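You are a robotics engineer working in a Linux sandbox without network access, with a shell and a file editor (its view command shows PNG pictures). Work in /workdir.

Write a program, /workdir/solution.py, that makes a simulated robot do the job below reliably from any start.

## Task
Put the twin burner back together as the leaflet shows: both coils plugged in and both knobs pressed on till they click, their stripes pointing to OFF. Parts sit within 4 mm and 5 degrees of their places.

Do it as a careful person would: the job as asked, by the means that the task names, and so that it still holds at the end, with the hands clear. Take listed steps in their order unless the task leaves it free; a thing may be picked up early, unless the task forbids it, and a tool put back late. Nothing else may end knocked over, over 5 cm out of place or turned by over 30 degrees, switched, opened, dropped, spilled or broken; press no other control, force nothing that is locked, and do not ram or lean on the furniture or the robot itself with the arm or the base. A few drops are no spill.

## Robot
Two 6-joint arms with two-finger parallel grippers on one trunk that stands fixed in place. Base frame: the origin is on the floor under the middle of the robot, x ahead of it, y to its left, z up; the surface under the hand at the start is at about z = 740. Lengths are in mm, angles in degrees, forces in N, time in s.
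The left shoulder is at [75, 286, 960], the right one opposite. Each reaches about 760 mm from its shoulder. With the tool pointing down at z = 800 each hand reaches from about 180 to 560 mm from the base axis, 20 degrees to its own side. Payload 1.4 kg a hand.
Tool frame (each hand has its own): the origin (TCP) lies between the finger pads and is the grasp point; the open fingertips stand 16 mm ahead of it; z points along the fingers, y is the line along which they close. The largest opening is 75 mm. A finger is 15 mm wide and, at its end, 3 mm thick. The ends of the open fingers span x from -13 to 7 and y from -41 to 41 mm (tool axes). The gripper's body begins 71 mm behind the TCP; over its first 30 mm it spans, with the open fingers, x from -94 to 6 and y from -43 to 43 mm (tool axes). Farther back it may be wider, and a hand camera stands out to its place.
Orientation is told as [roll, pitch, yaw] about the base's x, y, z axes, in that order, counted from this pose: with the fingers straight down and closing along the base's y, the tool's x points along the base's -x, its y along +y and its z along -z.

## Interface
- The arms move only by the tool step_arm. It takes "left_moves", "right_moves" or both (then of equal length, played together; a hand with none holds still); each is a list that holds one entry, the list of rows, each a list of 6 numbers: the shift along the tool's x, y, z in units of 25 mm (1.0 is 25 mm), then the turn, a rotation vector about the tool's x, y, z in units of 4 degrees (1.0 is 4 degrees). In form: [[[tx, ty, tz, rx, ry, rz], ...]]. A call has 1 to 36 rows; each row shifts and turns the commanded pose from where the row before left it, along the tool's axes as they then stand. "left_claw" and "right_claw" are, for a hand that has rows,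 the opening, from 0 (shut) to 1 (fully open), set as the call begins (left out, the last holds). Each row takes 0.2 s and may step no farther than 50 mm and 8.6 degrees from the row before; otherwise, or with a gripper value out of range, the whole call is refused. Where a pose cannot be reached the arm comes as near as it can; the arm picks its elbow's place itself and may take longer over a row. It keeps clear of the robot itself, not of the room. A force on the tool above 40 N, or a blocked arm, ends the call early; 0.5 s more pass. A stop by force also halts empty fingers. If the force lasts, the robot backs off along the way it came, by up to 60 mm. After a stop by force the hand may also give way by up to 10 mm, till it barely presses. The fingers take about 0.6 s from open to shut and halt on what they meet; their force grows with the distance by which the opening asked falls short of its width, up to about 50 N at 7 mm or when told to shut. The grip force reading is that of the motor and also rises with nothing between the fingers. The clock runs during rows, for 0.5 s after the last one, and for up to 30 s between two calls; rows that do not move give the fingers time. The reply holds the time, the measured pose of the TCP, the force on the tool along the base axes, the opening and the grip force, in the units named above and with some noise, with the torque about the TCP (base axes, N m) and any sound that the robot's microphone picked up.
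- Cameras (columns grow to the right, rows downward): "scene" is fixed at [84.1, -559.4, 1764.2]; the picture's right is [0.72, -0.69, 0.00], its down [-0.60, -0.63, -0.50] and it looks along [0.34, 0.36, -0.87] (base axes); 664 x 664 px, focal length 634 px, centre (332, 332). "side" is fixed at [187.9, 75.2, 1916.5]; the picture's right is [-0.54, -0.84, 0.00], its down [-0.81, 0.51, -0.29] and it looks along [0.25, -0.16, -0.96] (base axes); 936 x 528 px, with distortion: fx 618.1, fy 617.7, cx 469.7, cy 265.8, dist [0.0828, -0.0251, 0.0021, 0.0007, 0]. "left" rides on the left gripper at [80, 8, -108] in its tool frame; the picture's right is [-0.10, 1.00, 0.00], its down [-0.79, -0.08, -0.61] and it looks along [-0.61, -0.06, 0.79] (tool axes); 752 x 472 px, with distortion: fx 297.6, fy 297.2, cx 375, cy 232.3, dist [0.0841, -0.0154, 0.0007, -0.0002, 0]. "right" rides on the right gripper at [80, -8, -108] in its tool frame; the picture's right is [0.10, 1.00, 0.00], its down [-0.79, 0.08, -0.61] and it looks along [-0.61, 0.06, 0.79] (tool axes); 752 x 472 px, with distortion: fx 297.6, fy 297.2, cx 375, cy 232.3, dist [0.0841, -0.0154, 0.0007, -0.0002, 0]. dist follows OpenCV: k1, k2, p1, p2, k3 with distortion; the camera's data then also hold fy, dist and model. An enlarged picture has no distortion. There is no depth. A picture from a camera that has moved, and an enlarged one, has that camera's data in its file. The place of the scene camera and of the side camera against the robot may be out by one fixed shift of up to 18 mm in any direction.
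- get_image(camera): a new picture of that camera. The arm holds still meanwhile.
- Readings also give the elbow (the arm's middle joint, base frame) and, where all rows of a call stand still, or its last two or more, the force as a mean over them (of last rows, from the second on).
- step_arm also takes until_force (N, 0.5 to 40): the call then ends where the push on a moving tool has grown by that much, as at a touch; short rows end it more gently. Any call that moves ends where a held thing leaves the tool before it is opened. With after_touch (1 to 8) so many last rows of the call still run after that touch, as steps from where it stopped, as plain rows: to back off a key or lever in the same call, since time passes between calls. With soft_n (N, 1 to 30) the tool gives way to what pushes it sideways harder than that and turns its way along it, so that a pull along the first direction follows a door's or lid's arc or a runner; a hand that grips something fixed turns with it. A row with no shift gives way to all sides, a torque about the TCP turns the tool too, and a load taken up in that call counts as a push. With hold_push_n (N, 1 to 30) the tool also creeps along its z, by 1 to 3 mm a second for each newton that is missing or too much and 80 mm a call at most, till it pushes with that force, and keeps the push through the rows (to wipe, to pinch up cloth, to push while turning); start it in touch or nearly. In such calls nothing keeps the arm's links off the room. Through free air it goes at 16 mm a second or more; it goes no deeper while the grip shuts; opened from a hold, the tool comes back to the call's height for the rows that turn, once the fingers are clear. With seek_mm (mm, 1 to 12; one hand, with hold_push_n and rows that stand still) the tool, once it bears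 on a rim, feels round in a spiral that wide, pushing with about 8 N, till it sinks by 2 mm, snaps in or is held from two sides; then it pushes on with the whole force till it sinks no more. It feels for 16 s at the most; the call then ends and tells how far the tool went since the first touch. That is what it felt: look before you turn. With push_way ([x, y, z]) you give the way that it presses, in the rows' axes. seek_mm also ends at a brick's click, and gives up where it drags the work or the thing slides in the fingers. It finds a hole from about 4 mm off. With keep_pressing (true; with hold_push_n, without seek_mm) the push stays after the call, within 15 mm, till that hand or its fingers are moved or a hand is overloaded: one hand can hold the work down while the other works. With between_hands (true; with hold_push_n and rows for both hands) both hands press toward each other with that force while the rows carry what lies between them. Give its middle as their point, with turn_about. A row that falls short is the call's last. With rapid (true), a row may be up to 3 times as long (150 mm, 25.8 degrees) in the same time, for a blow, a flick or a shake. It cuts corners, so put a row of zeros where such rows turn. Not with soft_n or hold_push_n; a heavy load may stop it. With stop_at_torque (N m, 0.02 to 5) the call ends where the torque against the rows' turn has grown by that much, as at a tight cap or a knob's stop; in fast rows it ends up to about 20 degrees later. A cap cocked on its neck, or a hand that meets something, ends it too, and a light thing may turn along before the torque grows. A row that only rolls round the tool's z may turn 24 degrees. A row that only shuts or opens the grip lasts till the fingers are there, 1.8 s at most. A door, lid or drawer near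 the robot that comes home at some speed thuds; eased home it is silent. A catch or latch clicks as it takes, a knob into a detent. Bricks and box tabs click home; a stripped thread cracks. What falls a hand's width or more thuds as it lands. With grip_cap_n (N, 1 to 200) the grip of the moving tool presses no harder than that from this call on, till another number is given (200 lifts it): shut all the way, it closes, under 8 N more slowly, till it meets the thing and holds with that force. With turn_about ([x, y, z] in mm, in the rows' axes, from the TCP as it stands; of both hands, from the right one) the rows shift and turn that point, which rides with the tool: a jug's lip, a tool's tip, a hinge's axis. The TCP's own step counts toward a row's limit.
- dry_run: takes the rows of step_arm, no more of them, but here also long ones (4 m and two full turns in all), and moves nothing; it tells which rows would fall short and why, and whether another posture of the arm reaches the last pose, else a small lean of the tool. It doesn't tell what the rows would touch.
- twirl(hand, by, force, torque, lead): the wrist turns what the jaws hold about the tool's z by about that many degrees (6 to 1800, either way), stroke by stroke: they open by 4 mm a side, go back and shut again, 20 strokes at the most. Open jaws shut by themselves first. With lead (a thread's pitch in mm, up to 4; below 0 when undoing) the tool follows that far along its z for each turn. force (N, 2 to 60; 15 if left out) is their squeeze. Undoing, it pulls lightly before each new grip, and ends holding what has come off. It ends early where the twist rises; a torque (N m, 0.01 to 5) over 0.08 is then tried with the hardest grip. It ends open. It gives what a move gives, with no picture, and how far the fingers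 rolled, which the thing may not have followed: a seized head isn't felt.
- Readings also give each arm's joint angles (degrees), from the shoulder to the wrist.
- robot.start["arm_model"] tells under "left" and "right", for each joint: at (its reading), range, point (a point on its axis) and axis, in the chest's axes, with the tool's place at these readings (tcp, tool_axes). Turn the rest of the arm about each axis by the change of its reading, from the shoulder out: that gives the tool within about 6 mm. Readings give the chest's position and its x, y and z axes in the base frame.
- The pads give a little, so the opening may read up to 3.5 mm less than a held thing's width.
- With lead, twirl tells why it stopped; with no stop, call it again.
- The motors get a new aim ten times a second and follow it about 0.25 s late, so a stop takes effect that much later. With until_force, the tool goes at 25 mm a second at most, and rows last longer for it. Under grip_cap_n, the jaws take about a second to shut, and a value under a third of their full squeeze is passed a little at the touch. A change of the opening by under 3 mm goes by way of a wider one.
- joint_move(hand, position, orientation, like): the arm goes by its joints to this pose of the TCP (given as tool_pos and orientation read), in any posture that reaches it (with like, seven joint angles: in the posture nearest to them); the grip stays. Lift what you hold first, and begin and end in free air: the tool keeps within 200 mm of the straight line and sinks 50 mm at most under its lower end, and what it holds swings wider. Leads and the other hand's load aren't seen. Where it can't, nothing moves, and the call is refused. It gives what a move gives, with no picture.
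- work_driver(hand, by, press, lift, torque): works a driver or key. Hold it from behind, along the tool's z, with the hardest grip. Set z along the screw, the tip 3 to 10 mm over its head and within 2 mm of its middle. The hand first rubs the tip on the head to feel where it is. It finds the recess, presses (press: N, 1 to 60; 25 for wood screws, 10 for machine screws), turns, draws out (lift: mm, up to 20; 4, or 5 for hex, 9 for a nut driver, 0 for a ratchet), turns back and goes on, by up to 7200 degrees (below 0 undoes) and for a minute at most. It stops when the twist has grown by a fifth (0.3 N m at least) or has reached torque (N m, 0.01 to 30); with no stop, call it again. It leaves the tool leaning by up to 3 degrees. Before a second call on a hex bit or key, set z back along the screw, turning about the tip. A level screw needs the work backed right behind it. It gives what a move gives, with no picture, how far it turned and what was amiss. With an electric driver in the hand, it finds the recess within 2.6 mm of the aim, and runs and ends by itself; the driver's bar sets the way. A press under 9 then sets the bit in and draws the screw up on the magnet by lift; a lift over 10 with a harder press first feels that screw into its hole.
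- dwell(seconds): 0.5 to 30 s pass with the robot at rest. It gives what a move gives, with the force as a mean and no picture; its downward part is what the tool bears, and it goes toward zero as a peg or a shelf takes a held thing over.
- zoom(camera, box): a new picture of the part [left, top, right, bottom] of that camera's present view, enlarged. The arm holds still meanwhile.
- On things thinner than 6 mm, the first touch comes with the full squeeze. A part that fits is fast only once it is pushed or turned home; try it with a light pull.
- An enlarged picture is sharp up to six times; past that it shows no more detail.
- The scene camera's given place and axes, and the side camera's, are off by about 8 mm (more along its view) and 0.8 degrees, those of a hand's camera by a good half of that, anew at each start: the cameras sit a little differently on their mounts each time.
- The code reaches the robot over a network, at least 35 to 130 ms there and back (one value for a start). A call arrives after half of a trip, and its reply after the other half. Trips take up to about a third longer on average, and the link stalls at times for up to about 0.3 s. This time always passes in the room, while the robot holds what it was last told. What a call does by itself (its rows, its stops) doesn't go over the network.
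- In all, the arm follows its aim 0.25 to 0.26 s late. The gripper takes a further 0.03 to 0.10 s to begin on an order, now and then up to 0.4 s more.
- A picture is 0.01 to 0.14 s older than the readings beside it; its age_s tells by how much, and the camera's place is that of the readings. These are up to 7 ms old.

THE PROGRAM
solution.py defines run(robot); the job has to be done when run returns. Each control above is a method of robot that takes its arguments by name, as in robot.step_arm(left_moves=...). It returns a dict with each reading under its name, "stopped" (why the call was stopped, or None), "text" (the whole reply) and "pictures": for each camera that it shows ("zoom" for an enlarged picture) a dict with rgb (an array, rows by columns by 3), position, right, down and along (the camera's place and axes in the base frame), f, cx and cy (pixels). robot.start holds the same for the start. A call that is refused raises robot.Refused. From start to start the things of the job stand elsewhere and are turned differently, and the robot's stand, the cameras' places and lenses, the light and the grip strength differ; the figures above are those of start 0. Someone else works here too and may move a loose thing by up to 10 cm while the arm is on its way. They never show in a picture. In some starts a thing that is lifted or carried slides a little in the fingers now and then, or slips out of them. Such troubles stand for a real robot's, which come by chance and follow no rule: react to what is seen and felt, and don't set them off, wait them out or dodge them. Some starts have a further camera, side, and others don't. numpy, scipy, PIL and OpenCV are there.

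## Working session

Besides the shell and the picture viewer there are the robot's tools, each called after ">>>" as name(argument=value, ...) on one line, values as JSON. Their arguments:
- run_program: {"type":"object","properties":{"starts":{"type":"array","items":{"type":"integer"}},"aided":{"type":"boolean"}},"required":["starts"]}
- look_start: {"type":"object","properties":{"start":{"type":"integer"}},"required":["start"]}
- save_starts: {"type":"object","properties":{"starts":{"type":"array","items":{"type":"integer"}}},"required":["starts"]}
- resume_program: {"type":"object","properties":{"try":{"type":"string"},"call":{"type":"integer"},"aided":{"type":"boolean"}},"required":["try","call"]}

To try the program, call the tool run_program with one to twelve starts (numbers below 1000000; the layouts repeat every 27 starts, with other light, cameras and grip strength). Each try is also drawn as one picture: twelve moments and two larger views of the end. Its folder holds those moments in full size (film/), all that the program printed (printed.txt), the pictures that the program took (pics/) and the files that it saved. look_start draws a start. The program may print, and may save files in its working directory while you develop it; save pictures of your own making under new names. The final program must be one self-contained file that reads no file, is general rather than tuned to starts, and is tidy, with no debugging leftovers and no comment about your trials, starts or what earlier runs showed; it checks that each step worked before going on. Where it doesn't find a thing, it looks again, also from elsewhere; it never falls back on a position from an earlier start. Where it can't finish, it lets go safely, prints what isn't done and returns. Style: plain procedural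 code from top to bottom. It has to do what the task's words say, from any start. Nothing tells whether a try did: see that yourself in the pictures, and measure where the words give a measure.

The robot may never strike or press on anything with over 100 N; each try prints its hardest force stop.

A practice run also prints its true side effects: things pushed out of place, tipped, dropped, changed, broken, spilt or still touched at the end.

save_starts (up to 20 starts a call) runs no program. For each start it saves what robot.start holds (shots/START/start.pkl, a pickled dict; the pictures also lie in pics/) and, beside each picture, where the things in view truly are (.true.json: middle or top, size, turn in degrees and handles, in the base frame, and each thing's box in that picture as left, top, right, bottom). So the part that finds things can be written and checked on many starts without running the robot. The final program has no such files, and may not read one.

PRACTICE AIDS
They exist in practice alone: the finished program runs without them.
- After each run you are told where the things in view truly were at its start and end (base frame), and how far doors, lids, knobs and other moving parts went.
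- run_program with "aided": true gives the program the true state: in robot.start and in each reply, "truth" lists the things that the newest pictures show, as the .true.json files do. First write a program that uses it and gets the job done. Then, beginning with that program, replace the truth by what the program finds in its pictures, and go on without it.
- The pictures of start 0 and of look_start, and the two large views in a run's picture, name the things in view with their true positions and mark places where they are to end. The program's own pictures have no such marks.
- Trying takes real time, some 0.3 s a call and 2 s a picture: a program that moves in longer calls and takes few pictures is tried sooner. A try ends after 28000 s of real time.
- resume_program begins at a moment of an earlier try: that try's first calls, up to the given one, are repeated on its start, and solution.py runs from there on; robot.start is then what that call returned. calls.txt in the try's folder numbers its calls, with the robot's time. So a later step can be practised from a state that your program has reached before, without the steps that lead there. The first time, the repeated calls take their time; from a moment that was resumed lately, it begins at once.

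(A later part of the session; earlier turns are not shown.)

```bash
cd /workdir; dev/py dev/tl.py 014_start0 | grep MSG | head -80
```

```text
39 MSG pick off bowl [-0.1  0.2 -0.8  0.   0.2  0.1] q [  6.3  16.3 137.4  25.7  89.2  23. ]
42 MSG hold bowl 0.8 [ 0.3 -4.4 13.2  8.  -0.9 -0.4] w 13.2
46 MSG hold bowl 0.8 [ 0.2 -0.  -0.1 -0.   0.1  0. ] w 13.2
48 MSG hold bowl 0.8 [ 0.1 -0.1 -0.1  0.   0.1  0. ] w 13.2
52 MSG lay bowl [-1.1  0.6  3.   0.1  0.1 -0.3] drop 2.7
55 MSG inspect bowl 0.9 [-1.1  0.3  1.6  0.1  0.2  0. ]
66 MSG pick off bowl [ 0.5 -0.9 -0.4  0.2 -0.1 -0.1] q [-28.8  27.2 119.9  32.5  89.5  15.8]
69 MSG hold bowl 0.9 [-0.2  1.6  6.2 -3.9  2.8  0.1] w 14.1
73 MSG hold bowl 0.9 [ 0.3 -0.   0.3  0.   0.3 -0. ] w 14.0
75 MSG hold bowl 0.9 [ 0.1  0.   0.1 -0.1  0.1 -0. ] w 14.0
77 MSG lay bowl [-1.6  1.1  3.6  0.   0.3 -0.1] drop 3.0
80 MSG inspect bowl 0.9 [-1.3 -0.4  0.7 -0.4 -0.4  0. ]
92 MSG pick off ring [-0.6  0.6 -1.2 -0.3 -0.1  0.1] q [ 7.4 67.3 49.7 61.4 89.4 -5.9]
95 MSG hold ring 0.8 [ 1.1 -0.1  0.8  0.  -0.1 -0. ] w 15.9
98 MSG hold ring 0.9 [ 0.  -0.1 -0.2  0.1 -0.1  0. ] w 15.9
100 MSG hold ring 0.9 [ 0.1  0.  -0.1  0.1 -0.   0. ] w 15.9
103 MSG hold ring 1.0 [-0.   0.   0.1 -0.  -0.  -0. ] w 15.9
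105 MSG lay ring [ 2.  -1.7  5.8 -0.2 -0.3 -0.1] drop 3.7
108 MSG inspect ring 0.6 [ 2.2 -2.1  0.5  0.3  0.3  0. ]
121 MSG pick off ring [-4.   1.8 -1.   0.7  1.   0. ] q [-28.2  66.5  51.7  66.1  87.9  61.2]
124 MSG hold ring 0.8 [ 2.2 -5.2  0.2  0.   0.1 -0. ] w 16.2
128 MSG hold ring 0.4 [  4.3 -10.8  12.2   6.   11.3  -0.2] w 15.6
130 MSG hold ring 0.5 [  3.  -10.    4.4  -1.3   2.5   0.4] w 15.6
134 MSG hold ring 0.5 [ 5.2  5.1  5.6 -0.8  0.8  0.2] w 15.6
138 MSG lay ring [ 4.6 -0.3  2.1  0.  -1.1  0.5] drop 1.0
141 MSG inspect ring 0.5 [ 0.3  0.8 -0.5  0.5 -0.1 -0. ]
155 MSG pick off coil [-0.   1.4  1.8  0.   0.1  0.1] q [23.  69.6 43.7 47.2 96.8 23.7]
158 MSG hold coil 0.7 [ 0.1  1.2 -0.5 -0.   0.5  0.1] w 25.4
161 MSG hold coil 0.8 [ 0.6  0.1 -0.7  0.1  0.2  0. ] w 25.4
163 MSG hold coil 0.8 [ 0.   0.  -0.1  0.   0.1  0.1] w 25.4
167 MSG hold coil 0.8 [-0.2 -0.   0.2  0.  -0.2  0. ] w 25.4
167 MSG off [-18.3   0.1   5.7  -0.2   0.1   0.4] miss [-0.2 -0.8  1.2  0.1 -0.  -0.2]
172 MSG hold coil 0.8 [ 0.3  0.1 -0.5  0.1  0.3 -0.2] w 25.4
172 MSG off [-18.6   0.6   2.8   0.1   0.5  -0.1] miss [ 0.5 -0.4  0.6 -0.  -0.4  0.1]
180 MSG hold coil 0.8 [ 0.9 -0.2 -0.5 -0.2  0.8 -0.2] w 25.4
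180 MSG off [-17.5   0.1   2.6   0.3   1.1  -0.6] miss [ 0.6  1.2 -0.2 -0.1 -0.9  0.3]
183 MSG hold coil 0.8 [ 0.3  0.1 -0.4 -0.2  0.2 -0.2] w 25.4
183 MSG off [-17.3   0.1   2.5   0.3   1.1  -0.5] miss [ 0.5  0.9 -0.1 -0.1 -0.9  0.2]
183 MSG push [-17.3   0.1   2.5   0.3   1.1  -0.5] trail [-0.2  1.9  0.8 -4.6  1.7  1.2] [-1.2 -0.2  8.9]
184 MSG push [-16.6   0.3   2.3   0.3   0.9  -0.3] trail [-0.6  2.   1.2 -5.   2.   1.1] [-2.5 -0.9 10. ]
185 MSG push [-16.    0.4   1.9   0.3   0.7  -0.3] trail [-0.8  2.2  1.3 -5.8  2.1  0.4] [-2.  -2.1 12.7]
186 MSG push [-15.4   0.4   1.9   0.3   0.6  -0.3] trail [-0.9  2.4  1.5 -6.6  2.2 -0.3] [-4.4 -0.9 12.4]
187 MSG push [-14.9   0.5   1.8   0.3   0.6  -0.3] trail [-1.1  2.6  1.5 -7.4  2.3 -0.3] [-5.4 -1.  14.1]
188 MSG push [-2.4 -1.1  1.6 -0.3 -2.   0.5] trail [-0.8  2.6  0.9 -5.3  1.  -0.2] [-4.4  0.1 10.9]
189 MSG pushed coil [-1.2 -0.4  1.3 -0.1  0.5 -0.1] True 6
193 MSG inspect coil 0.8 [-1.1 -0.9  2.5  0.6  1.3  0.4]
207 MSG pick off coil [-1.7 -0.9  0.7 -0.1  0.3 -0. ] q [14.3 65.4 52.5 46.3 93.3 13.2]
210 MSG hold coil 0.8 [ 1.4 -1.5 -0.8  0.3  0.3  0.1] w 25.4
213 MSG hold coil 0.8 [ 0.4  0.  -0.5 -0.   0.2 -0.1] w 25.4
215 MSG hold coil 0.9 [ 0.1 -0.  -0.1 -0.1  0.1 -0.1] w 25.4
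220 MSG hold coil 0.9 [-0.2 -0.   0.2  0.2 -0.1  0.1] w 25.4
220 MSG off [-18.5  -0.8   5.4  -0.3  -0.5  -0.1] miss [-0.1  0.9  0.6  0.1  0.4  0. ]
225 MSG hold coil 0.8 [ 0.3  0.2 -0.5 -0.   0.1 -0.2] w 25.4
225 MSG off [-18.1  -1.3   3.1  -0.4   0.5   0.3] miss [ 0.3  0.7  0.3  0.1 -0.4 -0.1]
233 MSG hold coil 0.8 [ 0.4  0.2 -0.2 -0.   0.2 -0.1] w 25.4
233 MSG off [-17.6  -1.2   2.8  -0.3   0.4  -0. ] miss [ 0.6  1.2 -1.5  0.1 -0.3  0. ]
240 MSG hold coil 0.8 [ 0.2  0.  -0.3  0.   0.2 -0.2] w 25.4
240 MSG off [-17.1  -1.2   2.8  -0.3   0.5   0. ] miss [ 0.5  1.1 -1.4  0.1 -0.4 -0. ]
247 MSG hold coil 0.8 [ 0.1  0.4 -0.4  0.   0.2 -0.1] w 25.4
247 MSG off [-16.5  -1.    2.8  -0.4   0.5  -0. ] miss [ 0.3  1.  -1.4  0.2 -0.4  0. ]
247 MSG push [-16.5  -1.    2.8  -0.4   0.5  -0. ] trail [-0.3  2.3  0.8 -3.6 -0.7 -0.7] [-4.8 -0.8 11.8]
248 MSG push [-16.1  -1.2   2.5  -0.4   0.5  -0. ] trail [-0.7  2.5  0.4 -4.4 -1.  -1. ] [-8.2 -1.4 12.2]
249 MSG push [-15.6  -1.1   2.2  -0.4   0.5   0.2] trail [-0.9  2.7  0.  -5.3 -1.1 -0.9] [-8.8 -1.8 12.9]
250 MSG push [-15.   -1.2   2.   -0.4   0.5   0.2] trail [-1.   3.   0.1 -6.1 -1.  -0.4] [-11.   -2.4  14.9]
251 MSG push [-8.3  0.2  1.9 -0.  -0.1 -0.2] trail [-0.8  2.7  0.5 -6.3 -1.  -0.3] [-10.4  -2.8  14.4]
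252 MSG push [-1.3  1.8  1.9  0.1 -0.3 -0.1] trail [-0.9  2.6  0.1 -6.3 -1.3 -1. ] [-9.6 -2.  12.4]
253 MSG push [-1.2  1.2  1.8  0.2  0.7  0.4] trail [-1.   3.1 -0.1 -4.8 -0.7 -0.9] [-11.9  -2.2  13.3]
254 MSG pushed coil [-0.5  0.7  1.7  0.1  0.5  0.2] True 7
258 MSG inspect coil 0.6 [-2.4  0.   1.1 -1.5  1.   0.3]
273 MSG pick off knob [ 0.8 -0.4  0.6 -0.1 -0.4  0.3] q [27.2 68.9 45.9 44.9 89.6 -0.1]
276 MSG hold knob 0.8 [ 4.6 -0.5 -4.  -8.8  4.4 -5.5] w 33.0
280 MSG spot [0. 0. 0.]
296 MSG pick off knob [ 0.6 -0.7  0.7 -0.3 -0.5 -0.3] q [-37.   32.5 113.5  33.4  90.1   4.1]
299 MSG hold knob 0.7 [ 0.6 -0.8  2.  -0.  -0.4 -0.1] w 11.2
302 MSG hold knob 0.9 [ 0.   0.2  0.1 -0.1  0.2  1.2] w 11.2
305 MSG hold knob 0.9 [ 0.1 -0.2 -0.2  0.3  0.1 -0.4] w 11.2
305 MSG off [-1.3  0.4 47.6 -0.5  0.3  0.5] miss [ 1.3 -0.4 -0.1  0.3 -0.2 -0.2]
312 MSG hold knob 1.0 [ 0.1 -0.  -0.1  0.1  0.2  0.1] w 11.2
312 MSG off [-0.3 -0.1 13.9 -0.1  0.1  0. ] miss [ 0.4  0.1  0.5  0.  -0.  -0. ]
312 MSG push [-0.3 -0.1 13.9 -0.1  0.1  0. ] trail [-0.4  1.1  0.7 -0.6 -0.7 -0.6] [-1.4 -0.6  2.1]
```

View /workdir/runs/014_start0/film.png

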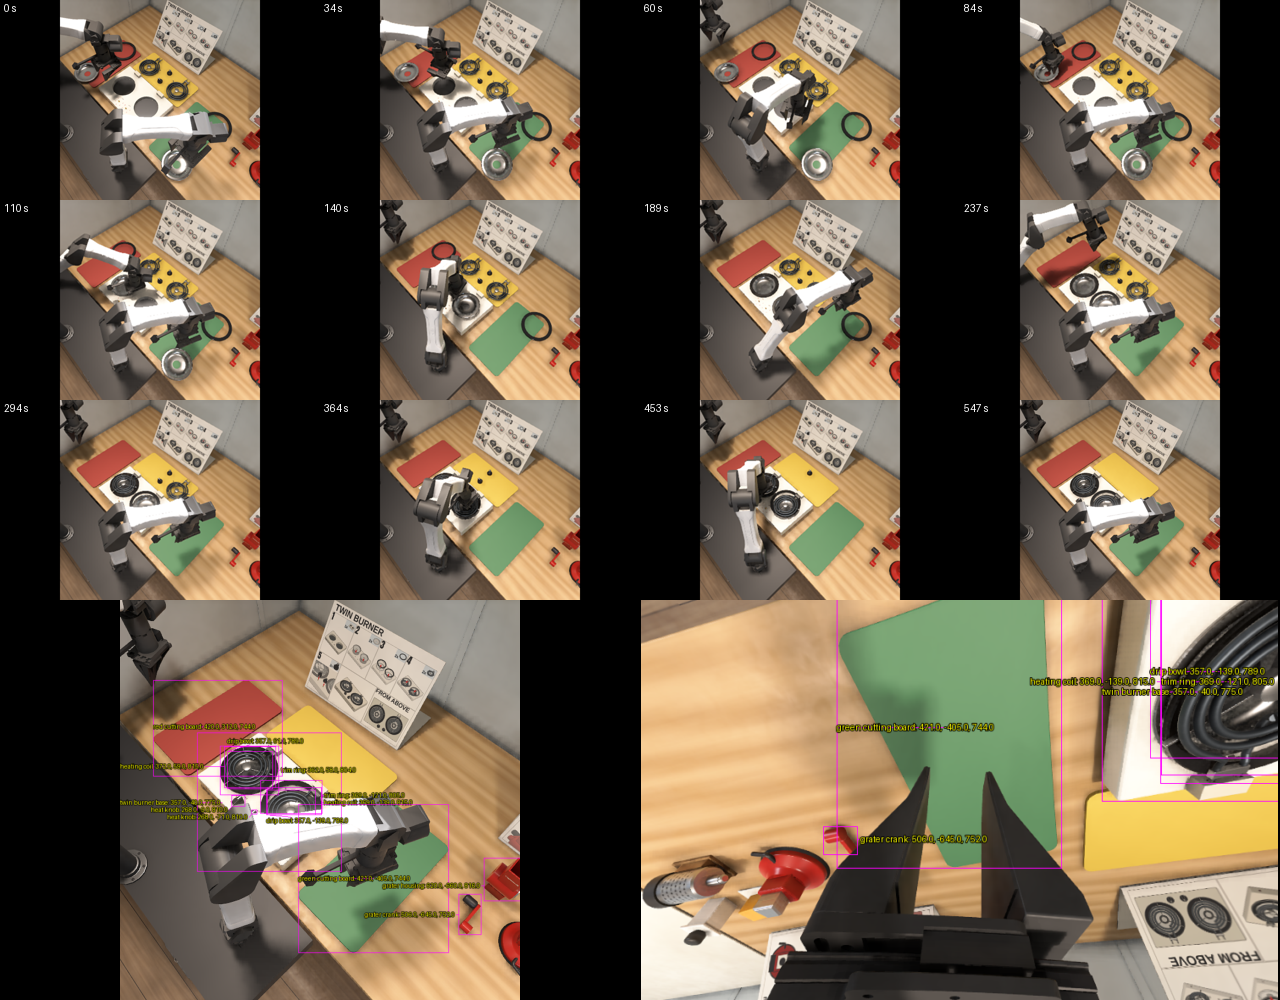

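```bash
cd /workdir; cat dev/tl.py dev/sv.py dev/T.py dev/res.py dev/ed.py
```

```text
from T import *
run=sys.argv[1]; a=int(sys.argv[2]) if len(sys.argv)>2 else 0; b=int(sys.argv[3]) if len(sys.argv)>3 else 9999
for tag,d in log(run):
    if not a<=d['call']<=b: continue
    if tag=='play':
        print(d['call'],'%.0f'%d['t'],'play',d['by'],d['hand'][0],d['tool'][:3,3].round(1),'err',gap(d['goal'],d['tool']).round(1))
    elif tag=='call' and d['name']!='get_image' and d['name']!='zoom':
        r=d['reply']; h='left' if 'left_moves' in d['kw'] else 'right'
        ex={k:v for k,v in d['kw'].items() if 'moves' not in k}
        import re
        s=re.findall(r'(?im)^.*(?:heard).*$',r['text'])
        if ex or r['stopped'] or s or 'F' in sys.argv: print(d['call'],'   ',ex,'w',r.get(h+'_width'),'F',r.get(h+'_mean force',r.get(h+'_ft_force')),(r['stopped'] or '')[:70],s)
    elif tag=='view': print(d['call'],'  view',d['view']['id'],d['hand'][0],'f%.0f'%d['view']['f'][0])
    elif tag=='fit' and d['by'] not in ('<listcomp>','discover_base','measure_mount'):
        r=d['result']; print(d['call'],'    fit',d['by'],'%.2f %d'%(r['share'],r['count']),r['pose'][:3,3].round(1),'yaw %.1f tilt %.1f'%(yaw_of(r['pose']),tilt_of(r['pose'])),'d',gap(d['guess'],r['pose']).round(1))
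    elif tag=='state': print(d['call'],'STATE',d['name'],d['cell']['base'][:3,3],yaw_of(d['cell']['base']))
    elif tag=='msg': print(d['call'],'MSG',d['text'])
from T import *
# sv.py run id,id,... [cols] [scale]
run=sys.argv[1]; ids=[int(x) for x in sys.argv[2].split(',')]; cols=int(sys.argv[3]) if len(sys.argv)>3 else 2; sc=float(sys.argv[4]) if len(sys.argv)>4 else 0.85
L=log(run); ims=[]
for i in ids:
    d=[d for t,d in L if t=='view' and d['view']['id']==i][0]
    rgb=cv2.imdecode(d['png'],cv2.IMREAD_COLOR); im=(255*(rgb[...,::-1]/255)**.7).astype(np.uint8); s=sc*752/im.shape[1]
    im=cv2.resize(im,None,fx=s,fy=s,interpolation=cv2.INTER_AREA if s<1 else cv2.INTER_CUBIC)
    if 'raw' not in sys.argv:
      for t,f in L:
        if t=='fit':
            for j,u,h in f['U']:
                if j==i:
                    for p,k in zip(u,h): cv2.circle(im,tuple(int(x) for x in np.clip((p+.5)*s-.5,-5e3,5e3)*16),20,[(0,0,255),(0,255,0),(255,128,0)][k],-1,cv2.LINE_AA,4)
    cv2.putText(im,'%d c%d'%(i,d['call']),(4,16),0,.55,(0,255,255),2); ims.append(im)
h=max(i.shape[0] for i in ims); w=max(i.shape[1] for i in ims); M=np.zeros((h*((len(ims)+cols-1)//cols),w*cols,3),np.uint8)
for k,im in enumerate(ims): M[k//cols*h:k//cols*h+im.shape[0],k%cols*w:k%cols*w+im.shape[1]]=im
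cv2.imwrite('/tmp/v.png',M)
import sys, glob, pickle, json, time
sys.path.insert(0,'/workdir/dev')
for _f in sorted(glob.glob('/workdir/dev/p[0-9]_*.py')): exec(compile(open(_f).read(),_f,'exec'))
from logw import load_log
from mont import mont
np.set_printoptions(precision=2,suppress=True,linewidth=200)
def things(r, name):
    return sorted([t for t in r['truth'] if t['name'] == name], key=lambda t: -t['centre'][1])
def raw_view(p):
    return dict(make_lens(p), pose=camera_pose(p), rgb=cv2.GaussianBlur(p['rgb'].astype(np.float32),(0,0),.7), free=np.ones(p['rgb'].shape[:2],np.uint8))
def draw(view, items=(), scale=1, gamma=.6, crop=None):
    im=(255*(np.clip(view['rgb'][...,::-1],0,255)/255)**gamma).astype(np.uint8)
    im=cv2.resize(im,None,fx=scale,fy=scale,interpolation=cv2.INTER_CUBIC); U=[]
    for model,T in items:
        E=model(apply(inverse(T),view['pose'][:3,3])); u,n=edge_pixels(view,T,E); ok=is_free(view,u)
        o,s=edge_candidates(view,u,n,E[:,9],3); U.append(u[ok])
        for p,k,r in zip(u,ok,np.abs(o).min(1)):
            cv2.circle(im,tuple(int(x) for x in np.clip((p+.5)*scale-.5,-5e3,5e3)*16),18,((0,255,0) if r<1 else (0,0,255)) if k else (255,128,0),-1,cv2.LINE_AA,4)
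    if crop and U and len(np.vstack(U)):
        U=np.vstack(U)*scale; c=(U.min(0)+U.max(0))/2; h=max(np.ptp(U,axis=0)/[1.4,1])*.5*crop+8
        M=np.array([[150/h,0,210-c[0]*150/h],[0,150/h,150-c[1]*150/h]]); im=cv2.warpAffine(im,M,(420,300),flags=cv2.INTER_AREA)
    return im
def bundle(G,keys,model,D,reaches=(6,4,4,3,3,3),sig=2.):
    """D: list of dict(views,guess,spread,pose)"""
    G0=dict(G)
    for reach in reaches:
        A=np.eye(len(keys))/sig**2; b=-np.array([G[k]-G0[k] for k in keys])/sig**2
        for d in D:
            r=fit(model,d['views'],d['guess'],d['spread'],(reach,reach),start=d['pose']); d['pose']=T=r['pose']; d['share']=r['share']
            Jp=[];Jg=[];R=[];W=[]
            for v in d['views']:
                eye=apply(inverse(T),v['pose'][:3,3]); E=model(eye); u,n=edge_pixels(v,T,E)
                o,s=edge_candidates(v,u,n,E[:,9],reach); w=np.minimum(s/8,1)/(1+(o/max(.7,reach*.3))**2)**2; k=w.argmax(1); ar=np.arange(len(k))
                Jp.append(np.stack([np.sum(n*(project(v,apply(nudged(T,e,T[:3,3]),E[:,:3]))-u),1)/.01 for e in .01*np.eye(6)],1)); c=[]
                for kk in keys:
                    G[kk]+=.002; E2=model(eye); G[kk]-=.002
                    j=np.sum(n*(project(v,apply(T,E2[:,:3]))-u),1)/.002 if len(E2)==len(E) else np.zeros(len(E))
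                    c.append(np.where(np.abs(j)<30,j,0))
                Jg.append(np.stack(c,1)); R.append(np.where(s[ar,k]>0,o[ar,k],0)); W.append(w[ar,k]*is_free(v,u)*.5)
            Jp=np.vstack(Jp);Jg=np.vstack(Jg);R=np.concatenate(R);W=np.concatenate(W); pr=np.diag(1/np.array(d['spread'],float)**2)
            App=Jp.T@(Jp*W[:,None])+pr; Apg=Jp.T@(Jg*W[:,None]); bp=Jp.T@(W*R)-pr@gap(d['guess'],T); K=np.linalg.solve(App,Apg).T
            A+=Jg.T@(Jg*W[:,None])-K@Apg; b+=Jg.T@(W*R)-K@bp
        for k,e in zip(keys,np.linalg.solve(A,b)): G[k]+=e
    print('shares',np.array([d['share'] for d in D]))
    print(', '.join('%s=%.2f(%.2f)'%(k,G[k],s) for k,s in zip(keys,np.sqrt(np.diag(np.linalg.inv(A))))))
def log(run):
    out=[]
    with open(glob.glob(f'/workdir/runs/{run}/log.pkl')[0],'rb') as f:
        while True:
            try: out.append(pickle.load(f))
            except Exception: return out
def logged_view(d):
    rgb=cv2.imdecode(d['png'],cv2.IMREAD_COLOR)
    v=dict(d['view'],rgb=cv2.GaussianBlur(rgb.astype(np.float32),(0,0),.7),free=np.ones(rgb.shape[:2],np.uint8))
    return without(v,v['tool'],gripper_solids(d['width']))
def scatter(pts,xr,yr,title='',size=300,grid=.5):
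    im=np.full((size,size,3),255,np.uint8); X=lambda x:int((x-xr[0])/(xr[1]-xr[0])*size); Y=lambda y:int(size-(y-yr[0])/(yr[1]-yr[0])*size)
    for g in np.arange(-40,40)*grid:
        c=(0,0,0) if abs(g)<1e-9 else (215,215,215); cv2.line(im,(X(g),0),(X(g),size),c); cv2.line(im,(0,Y(g)),(size,Y(g)),c)
    for x,y,c in pts: cv2.circle(im,(X(x),Y(y)),2,dict(r=(0,0,255),b=(255,0,0),g=(0,160,0))[c],-1)
    cv2.putText(im,title,(3,14),0,.45,(0,0,0)); cv2.rectangle(im,(0,0),(size-1,size-1),(0,0,0)); return im
NAME=dict(coil='heating coil',knob='heat knob',ring='trim ring',bowl='drip bowl')
def true_poses(truth,kind,B=None):
    """true poses, carried into the frame in which the base stands at B"""
    G=np.eye(4)
    if B is not None:
        t=[t for t in truth if t['name']=='twin burner base'][0]; G=B@inverse(frame(spin(t['yaw']+90),[t['centre'][0],t['centre'][1],DECK])@frame(p=[1,0,0]))
    out=[]
    for t in truth:
        if t['name']==NAME[kind]:
            R=spin(t['yaw']+90*(kind in('coil','knob'))); out.append(G@frame(R,np.array(t['centre'])-R@[16*(kind=='coil'),0,dict(coil=7.5,knob=11,ring=4,bowl=11.5)[kind]]))
    return out
from T import *
import base64,subprocess
# res.py RUN state_name exp.py : builds solution.py with the state embedded; exp.py defines go(cell)
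run,name,exp=sys.argv[1:4]
d=[d for t,d in log(run) if t=='state' and d['name']==name][-1]; print('state at call',d['call'])
src='''
import base64 as _b
def run(robot):
    robot = Wrapped(robot)
    cell = _pk.loads(_b.b64decode(%r))
    cell['robot'] = robot; a, b = cell['arms']; a['other'], b['other'] = b, a
    for arm in (a, b):
        arm['robot'] = robot; take_readings(arm, robot.start if 'left_tool_pos' in robot.start else arm['reply'])
    keep(cell, 'resumed')
    go(cell)
''' % base64.b64encode(pickle.dumps(dict(d['cell'],arms=[dict(a,reply={k:v for k,v in a['reply'].items() if k not in('pictures','truth')}) for a in d['cell']['arms']])))
open('/tmp/res_run.py','w').write(src); subprocess.run(['/workdir/dev/mk.sh','d0_log.py',exp,'/tmp/res_run.py'])
import sys
class F:
    def __init__(s,n):
        import glob; s.p=glob.glob(f'/workdir/dev/{n}*.py')[0]; s.s=open(s.p).read()
    def rep(s,a,b):
        assert s.s.count(a)==1,(s.s.count(a),a); s.s=s.s.replace(a,b); s.save(); return s
    def cut(s,a,b,new=''):
        i=s.s.index(a); j=s.s.index(b,i+1) if b else len(s.s); s.s=s.s[:i]+new+s.s[j:]; s.save(); return s
    def fn(s,name,new):
        import re
        m=re.search(r'^def %s\(.*?(?=^\S|\Z)'%name,s.s,re.S|re.M); assert m,name
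        s.s=s.s[:m.start()]+(new.strip('\n')+'\n\n\n' if new.strip() else '')+s.s[m.end():]; s.s=s.s.rstrip('\n')+'\n'; s.save(); return s
    def save(s): open(s.p,'w').write(s.s)
```

```bash
cd /workdir; dev/py dev/tl.py 014_start0 95 142 | grep -v genexpr
```

```text
95   view 36 l f435
95 MSG hold ring 0.8 [ 1.1 -0.1  0.8  0.  -0.1 -0. ] w 15.9
96 168 play glide l [516.2 248.6 850.9] err [ 2.2 -0.4  0.1 -0.1 -0.9 -0. ]
97 171 play swing l [323.8 -10.8 846.1] err [-3.5 -1.2 -2.4  0.4  0.8 -0.4]
98   view 37 l f298
98 MSG hold ring 0.9 [ 0.  -0.1 -0.2  0.1 -0.1  0. ] w 15.9
98     fit track_base 0.32 46 [349.4 -37.6 799.9] yaw 0.4 tilt 0.3 d [-0.7 -0.2  0.4 -0.1  0.   0. ]
98     fit track_base 0.50 65 [350.2 -43.6 800.5] yaw -0.5 tilt 0.5 d [-0.  -2.2  1.   0.1 -0.   0.6]
99 173 play glide l [326.  -12.8 831. ] err [-1.7  2.5 -0.3  0.7  0.6  0.1]
100   view 38 l f298
100 MSG hold ring 0.9 [ 0.1  0.  -0.1  0.1 -0.   0. ] w 15.9
100     fit track_base 0.38 43 [349.8 -43.2 798.5] yaw -0.7 tilt 0.7 d [-0.3  0.3 -2.1  0.3 -0.  -0.2]
100     fit track_base 0.84 105 [349.6 -39.9 797.8] yaw -0.4 tilt 0.1 d [ 1.4 -1.3 -2.8 -0.5 -0.1  0.1]
101 175 play settle l [326.1 -10.7 822. ] err [ 0.6  0.3 -2.7  0.3  0.1 -0.1]
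102 176 play settle l [326.  -11.7 822.1] err [-0.4 -0.  -2.   0.1  0.1 -0. ]
103   view 39 l f298
103 MSG hold ring 1.0 [-0.   0.   0.1 -0.  -0.  -0. ] w 15.9
103     fit track_base 0.96 100 [350.6 -40.5 800.2] yaw -0.2 tilt 0.4 d [ 1.1 -0.6  2.4 -0.2 -0.2  0.2]
104 178 play settle l [326.4 -11.6 822.7] err [-0.1  0.3 -1.4  0.1  0.1 -0. ]
105 179 play glide l [329.7 -13.7 822.3] err [ 1.7 -1.6  2.2 -0.2 -0.3 -0.1]
105 MSG lay ring [ 2.  -1.7  5.8 -0.2 -0.3 -0.1] drop 3.7
106     {'left_claw': 0.372} w 28.0 F [8.48, -9.27, -1.73]  []
107 182 play glide l [332.6 -15.1 860. ] err [ 2.4 -1.1  2.1 -0.5 -0.5  0.1]
108   view 40 l f298
108     fit track_base 0.97 133 [351.  -37.5 799.5] yaw 0.2 tilt 0.2 d [ 0.4  3.  -0.7 -0.   0.2  0.4]
108 MSG inspect ring 0.6 [ 2.2 -2.1  0.5  0.3  0.3  0. ]
108 STATE ring1 [351.01 -37.54 799.47] 0.19726781162660456
109 187 play swing l [289.5 401.1 961.7] err [-0.5  1.1  1.7  0.4  0.2  0.2]
110     {'right_claw': 0.0} w 0.0 F [-11.3, 1.84, -4.28]  []
110 189 play swing r [ 462.3 -380.6  966.2] err [-1.8  2.3 -2.7  0.   0.6  0.2]
111   view 41 r f298
112   view 42 r f897
113     {'right_claw': 0.48} w 35.7 F [-11.1, 6.0, 0.0]  []
113 194 play swing r [ 488.6 -473.8  852.4] err [-1.2  1.1 -1.1  0.1  0.3  0.5]
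114     {'right_claw': 0.48} w 35.7 F [0.55, 0.1, 3.21]  []
114 196 play glide r [ 489.  -474.2  815.3] err [-0.8  0.7 -2.9  0.2  0.2 -0. ]
115   view 43 r f472
116 198 play glide r [ 495.8 -479.3  783.4] err [ 1.9 -0.  -1.4 -0.2 -0.4  0.3]
117   view 44 r f445
118 199 play settle r [ 496.3 -480.6  778.5] err [ 2.1 -1.3 -0.4 -0.2 -0.3  0.1]
119 200 play settle r [ 494.8 -480.4  778.8] err [ 0.5 -0.9 -0.1 -0.1 -0.1 -0.3]
120 202 play glide r [ 490.7 -477.6  768. ] err [-3.4  1.6  0.8  0.5  0.7  0. ]
121   view 45 r f410
121 MSG pick off ring [-4.   1.8 -1.   0.7  1.   0. ] q [-28.2  66.5  51.7  66.1  87.9  61.2]
122     {'right_claw': 0.0} w 16.2 F [0.07, 0.82, 4.02]  []
123 206 play glide r [ 491.5 -477.3  784.3] err [-0.8  0.6 -1.5  0.2  0.3  0.1]
124   view 46 r f407
124 MSG hold ring 0.8 [ 2.2 -5.2  0.2  0.   0.1 -0. ] w 16.2
125 208 play glide r [ 488.8 -475.1  859.9] err [ 1.9  0.3  1.  -0.3 -0.5 -0. ]
126 212 play swing r [ 366.6 -210.   857.1] err [-1.1  1.7 -1.9  0.1  0.3  0.1]
127 214 play glide r [ 368.5 -212.3  848.2] err [ 0.8 -0.7 -0.1 -0.1  0.3  0. ]
128   view 47 r f298
128 MSG hold ring 0.4 [  4.3 -10.8  12.2   6.   11.3  -0.2] w 15.6
128     fit track_base 0.92 88 [351.3 -39.9 797.6] yaw -0.0 tilt 0.4 d [ 0.3 -2.4 -1.9 -0.1  0.1 -0.2]
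129 216 play glide r [ 358.2 -208.   832.9] err [-6.5 -1.9 -0.9 -0.6  1.4  0.3]
130   view 48 r f298
130 MSG hold ring 0.5 [  3.  -10.    4.4  -1.3   2.5   0.4] w 15.6
130     fit track_base 0.81 83 [351.9 -38.7 799.8] yaw -0.1 tilt 0.1 d [ 0.5  1.2  2.2  0.3 -0.2 -0.1]
131 218 play settle r [ 362.  -194.   837.2] err [-5.4 -0.7  0.1 -0.4  1.   0.4]
132 219 play settle r [ 364.  -193.6  837. ] err [-5.  -0.8 -0.3 -0.3  1.2 -0.5]
133 220 play settle r [ 364.5 -195.4  837. ] err [-3.7 -1.8 -0.  -0.4  0.8  0.2]
134   view 49 r f298
134 MSG hold ring 0.5 [ 5.2  5.1  5.6 -0.8  0.8  0.2] w 15.6
134     fit track_base 0.72 97 [352.5 -38.4 799. ] yaw -0.2 tilt 0.1 d [ 0.6  0.2 -0.8 -0.1  0.  -0.2]
135 222 play settle r [ 370.7 -196.   838.7] err [-1.4  1.4 -1.3  0.2  0.3  0.1]
136 224 play settle r [ 373.  -196.9  839.5] err [ 1.3  0.4 -0.9  0.3 -0.  -0.3]
137 225 play settle r [ 373.6 -195.1  839.7] err [ 0.4  1.9  0.3  0.7 -0.1 -0.2]
138 226 play glide r [ 372.4 -199.   837.2] err [ 4.4 -0.2  1.4  0.  -1.1  0.5]
138 MSG lay ring [ 4.6 -0.3  2.1  0.  -1.1  0.5] drop 1.0
139     {'right_claw': 0.368} w 27.6 F [7.11, 2.04, -0.6]  []
140 230 play glide r [ 379.7 -196.5  871.4] err [ 4.   0.9 -0.6  0.3 -0.9 -0.1]
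141   view 50 r f298
141     fit track_base 0.92 133 [352.  -39.5 798. ] yaw -0.2 tilt 0.2 d [-0.5 -1.1 -1.  -0.1  0.1  0.1]
141 MSG inspect ring 0.5 [ 0.3  0.8 -0.5  0.5 -0.1 -0. ]
141 STATE ring-1 [351.98 -39.53 798.01] -0.18976992954435443
142 233 play swing r [ 290.6 -401.7  958.9] err [ 0.6 -1.7 -1.1 -0.5 -0.3 -0. ]
```

```bash
cd /workdir; dev/py dev/sv.py 014_start0 39,40,45,46,47,48,49,50 2 0.95
```

```text
(no output)
```

View /tmp/v.png

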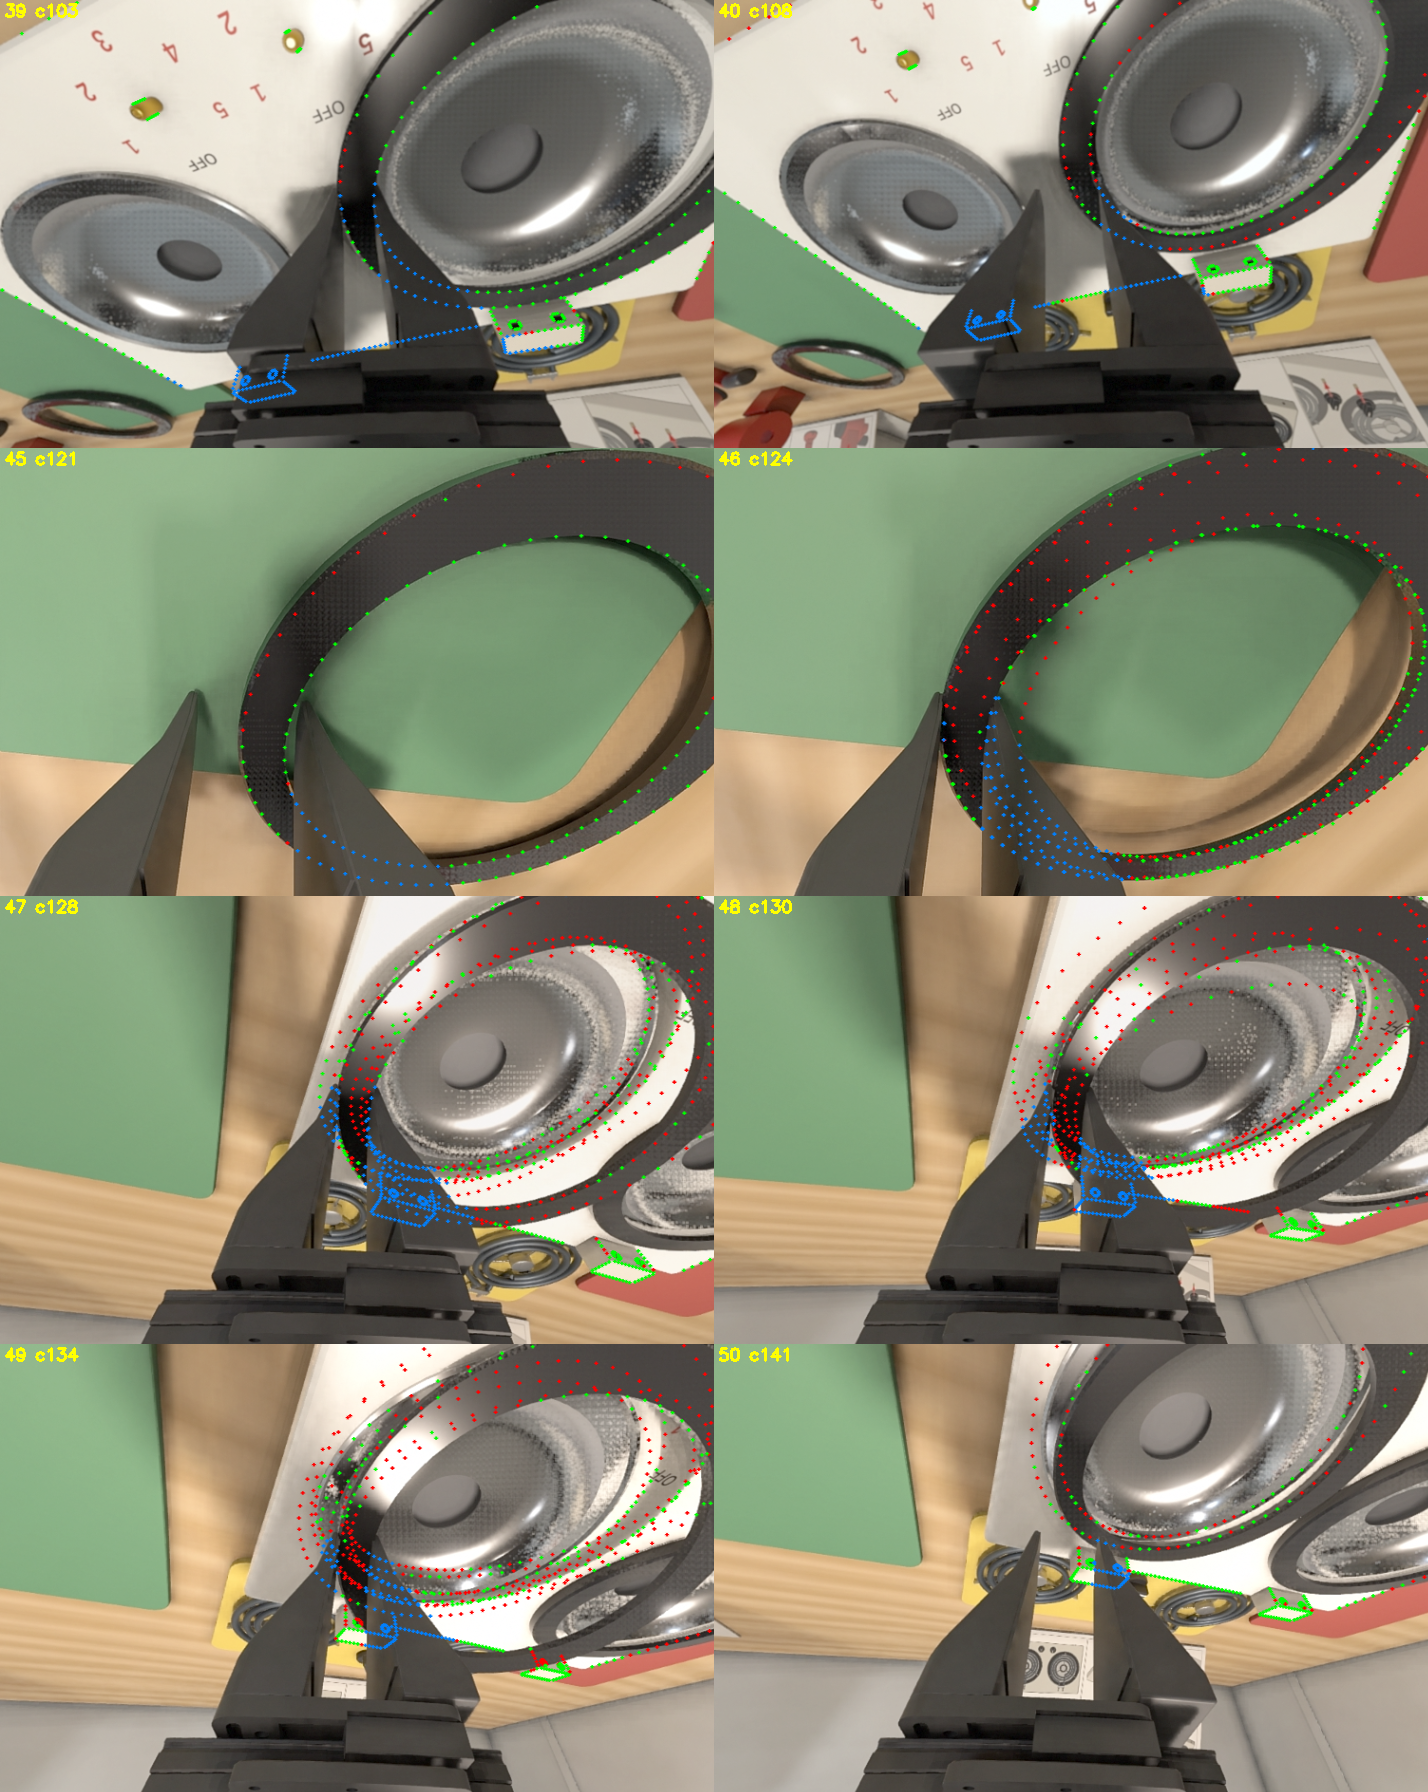

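```bash
cd /workdir; for s in 1 9 2 3 5; do echo == $s; dev/py dev/tl.py 014_start$s | grep MSG | grep "ring"; done
```

```text
== 1
93 MSG pick off ring [-1.8  0.5 -0.6  0.1  0.1  0.1] q [  6.3  59.8  64.9  56.   90.7 -39.6]
96 MSG hold ring 0.8 [ 3.8 -0.9 -0.4 -0.9  0.1  0. ] w 16.0
99 MSG hold ring 0.9 [ 0.3 -0.2 -0.6  0.4 -0.   0. ] w 15.9
101 MSG hold ring 0.9 [ 0.1  0.2  0.2 -0.  -0.1  0. ] w 15.9
105 MSG hold ring 1.0 [ 0.  0.  0.  0.  0. -0.] w 15.9
108 MSG lay ring [ 0.4 -1.2  5.1 -0.2 -0.1  0.1] drop 3.6
111 MSG inspect ring 0.6 [-0.7 -0.9  0.8  0.6  0.1 -0. ]
125 MSG pick off ring [-9.5  2.  -2.7  0.7  2.2  0. ] q [-16.8  78.8  25.5  64.1  72.1 -44.2]
128 MSG hold ring 0.8 [10.2  5.8 -2.5 -0.8  0.2  0.3] w 16.6
132 MSG hold ring 0.9 [ 0.2  0.1 -0.3  0.1  0.1 -0. ] w 16.5
134 MSG hold ring 1.0 [ 0.  -0.1 -0.  -0.  -0.1  0. ] w 16.5
136 MSG hold ring 1.0 [ 0.  0. -0.  0.  0. -0.] w 16.5
138 MSG lay ring [-0.8 -0.8  8.4 -0.  -0.2 -0. ] drop 6.2
141 MSG inspect ring 0.8 [-0.9  0.3  2.5 -0.1  0.1  0. ]
== 9
95 MSG pick off ring [-2.8  0.4 -1.6  0.3  0.5  0.1] q [  2.   64.3  56.1  63.3  89.5 -27.7]
98 MSG hold ring 0.9 [ 4.3 -0.8  0.1 -0.5 -0.1  0. ] w 16.5
101 MSG hold ring 0.9 [-0.2 -0.1 -0.2  0.   0.1  0. ] w 16.5
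103 MSG hold ring 0.9 [-0. -0.  0. -0.  0. -0.] w 16.5
105 MSG hold ring 0.9 [ 0.  0.  0.  0. -0.  0.] w 16.5
107 MSG lay ring [-1.7  0.8  6.   0.2  0.3 -0.3] drop 3.9
110 MSG inspect ring 0.6 [-1.2 -0.4  0.5 -0.2  1.1  0. ]
122 MSG pick off ring [-4.8  0.3 -1.2  0.4  0.5  0.1] q [-6.1 59.7 64.4 53.3 89.6 -6.8]
125 MSG hold ring 0.9 [ 4.5  0.3  0.  -0.2  0.  -0. ] w 16.7
128 MSG hold ring 0.9 [ 0.1  0.   0.   0.3 -0.1  0. ] w 16.7
130 MSG hold ring 0.9 [ 0.  -0.  -0.1 -0.   0.  -0. ] w 16.7
133 MSG hold ring 0.9 [ 0.  -0.1  0.1 -0.  -0.1 -0. ] w 16.7
134 MSG lay ring [ 0.8  1.1  5.1  0.1 -0.3 -0.2] drop 4.0
137 MSG inspect ring 0.7 [ 1.5  1.8  2.3  0.4  2.  -0. ]
== 2
93 MSG pick off ring [-3.2 -0.  -1.4 -0.2  0.5 -0.1] q [-8.6 60.8 62.8 56.2 89.3 -8.6]
96 MSG hold ring 0.9 [ 2.4 -0.  -0.2  0.5  0.1  0. ] w 16.3
99 MSG hold ring 1.0 [ 0.  -0.  -0.1 -0.  -0.1 -0. ] w 16.3
101 MSG hold ring 1.0 [-0.  0.  0. -0. -0. -0.] w 16.3
104 MSG hold ring 0.9 [ 0. -0. -0.  0.  0.  0.] w 16.3
107 MSG lay ring [-0.8 -0.5  7.1  0.2  0.2 -0.2] drop 5.3
110 MSG inspect ring 0.5 [-0.5 -0.9  0.5 -0.2  1.1 -0. ]
122 MSG pick off ring [ 2.9  1.6 -2.7 -0.2 -0.4  0.3] q [ -6.3  60.1  62.4  55.7  86.2 -37.9]
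125 MSG hold ring 0.9 [-2.4 -0.2  0.2  0.6 -0.1 -0. ] w 16.4
129 MSG hold ring 0.9 [-0.1  0.1 -0.2  0.1  0.2  0. ] w 16.4
131 MSG hold ring 0.9 [-0.1 -0.  -0.  -0.1 -0.   0. ] w 16.4
132 MSG hold ring 0.9 [-0.  0. -0. -0.  0.  0.] w 16.4
135 MSG lay ring [-0.4  2.6  7.8  0.3 -0.   0.1] drop 4.7
138 MSG inspect ring 0.6 [ 0.1  0.3  0.6  0.4  1.  -0. ]
== 3
93 MSG pick off ring [-0.3  0.1  0.8 -0.4 -0.3 -0.3] q [ -4.8  62.3  58.5  55.4  87.2 -48.9]
96 MSG hold ring 0.9 [ 0.9 -0.5  0.2 -0.1  0.1  0. ] w 16.3
99 MSG hold ring 0.9 [ 1.7 -0.   1.  -0.1  2.5 -0. ] w 16.5
101 MSG hold ring 0.9 [ 0.  -0.1 -0.  -0.   0.   0. ] w 16.5
103 MSG hold ring 0.9 [-0.  0.  0.  0. -0. -0.] w 16.5
105 MSG lay ring [-1.1 -1.1  2.7 -0.   0.4 -0.1] drop 1.0
108 MSG inspect ring 0.5 [ 0.2  1.6 -0.2 -0.5  0.8  0. ]
121 MSG pick off ring [-2.3 -0.2 -1.9  0.1  0.7  0.3] q [-5.9 65.3 54.  61.5 89.7 -4.1]
124 MSG FAIL ring -1 the ring has slipped out of the fingers
125 MSG FAIL ring -1 a move was cut short: stopped in row 1 (right hand): the held thing left the tool; the commanded pose is now the measured one
138 MSG pick off ring [-4.2  0.8 -1.7 -0.4  0.5  0.2] q [-5.7 62.4 59.5 58.2 90.  -3.8]
141 MSG hold ring 0.8 [ 3.4  0.1  1.   0.1  0.7 -0. ] w 16.8
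144 MSG hold ring 0.9 [ 0.3 -0.4 -0.7  0.3  0.2  0. ] w 16.8
146 MSG hold ring 0.9 [-0. -0. -0. -0. -0.  0.] w 16.8
148 MSG hold ring 0.9 [ 0.  0.  0. -0. -0.  0.] w 16.8
152 MSG lay ring [-1.6 -1.9  4.2 -0.2  0.1  0.6] drop 4.7
155 MSG inspect ring 0.5 [ 0.1 -1.2  0.4 -0.2  1.9  0. ]
== 5
97 MSG pick off ring [ 1.5  1.3  0.  -0.  -0.5  0.1] q [-16.   66.5  51.2  65.   90.1  59.7]
100 MSG hold ring 0.8 [-0.3  0.3 -0.1 -0.1  0.3  0. ] w 16.5
104 MSG hold ring 0.9 [ 0.1 -0.1 -0.   0.1  0.2 -0. ] w 16.5
106 MSG hold ring 0.9 [-0.  -0.3  0.3  0.1 -0.1  0. ] w 16.5
108 MSG hold ring 0.9 [-0.  -0.1  0.1  0.  -0.  -0. ] w 16.5
110 MSG lay ring [-1.1 -0.3  4.  -0.2  0.  -0.2] drop 2.6
113 MSG inspect ring 0.5 [ 1.1  1.6  2.5 -1.5  1.4  0. ]
126 MSG pick off ring [-1.3  0.2 -3.   0.4  0.2  0.1] q [  2.   59.4  64.6  54.5  85.4 -34.3]
129 MSG hold ring 0.9 [-0.1  0.8 -0.1 -0.  -0.  -0. ] w 16.0
133 MSG hold ring 0.5 [0. 0. 0. 0. 0. 0.] w 15.7
135 MSG hold ring 0.6 [ 0.5  1.3  8.8 -4.9  0.   0. ] w 15.7
139 MSG hold ring 0.6 [ 0.4  0.1 -0.3  0.2  1.2 -0.1] w 15.7
141 MSG lay ring [-0.5 -0.2  8.3  0.1  0.1  0.6] drop 4.8
144 MSG inspect ring 0.5 [-0.2  0.3  0.4 -0.1  0.4  0. ]
```

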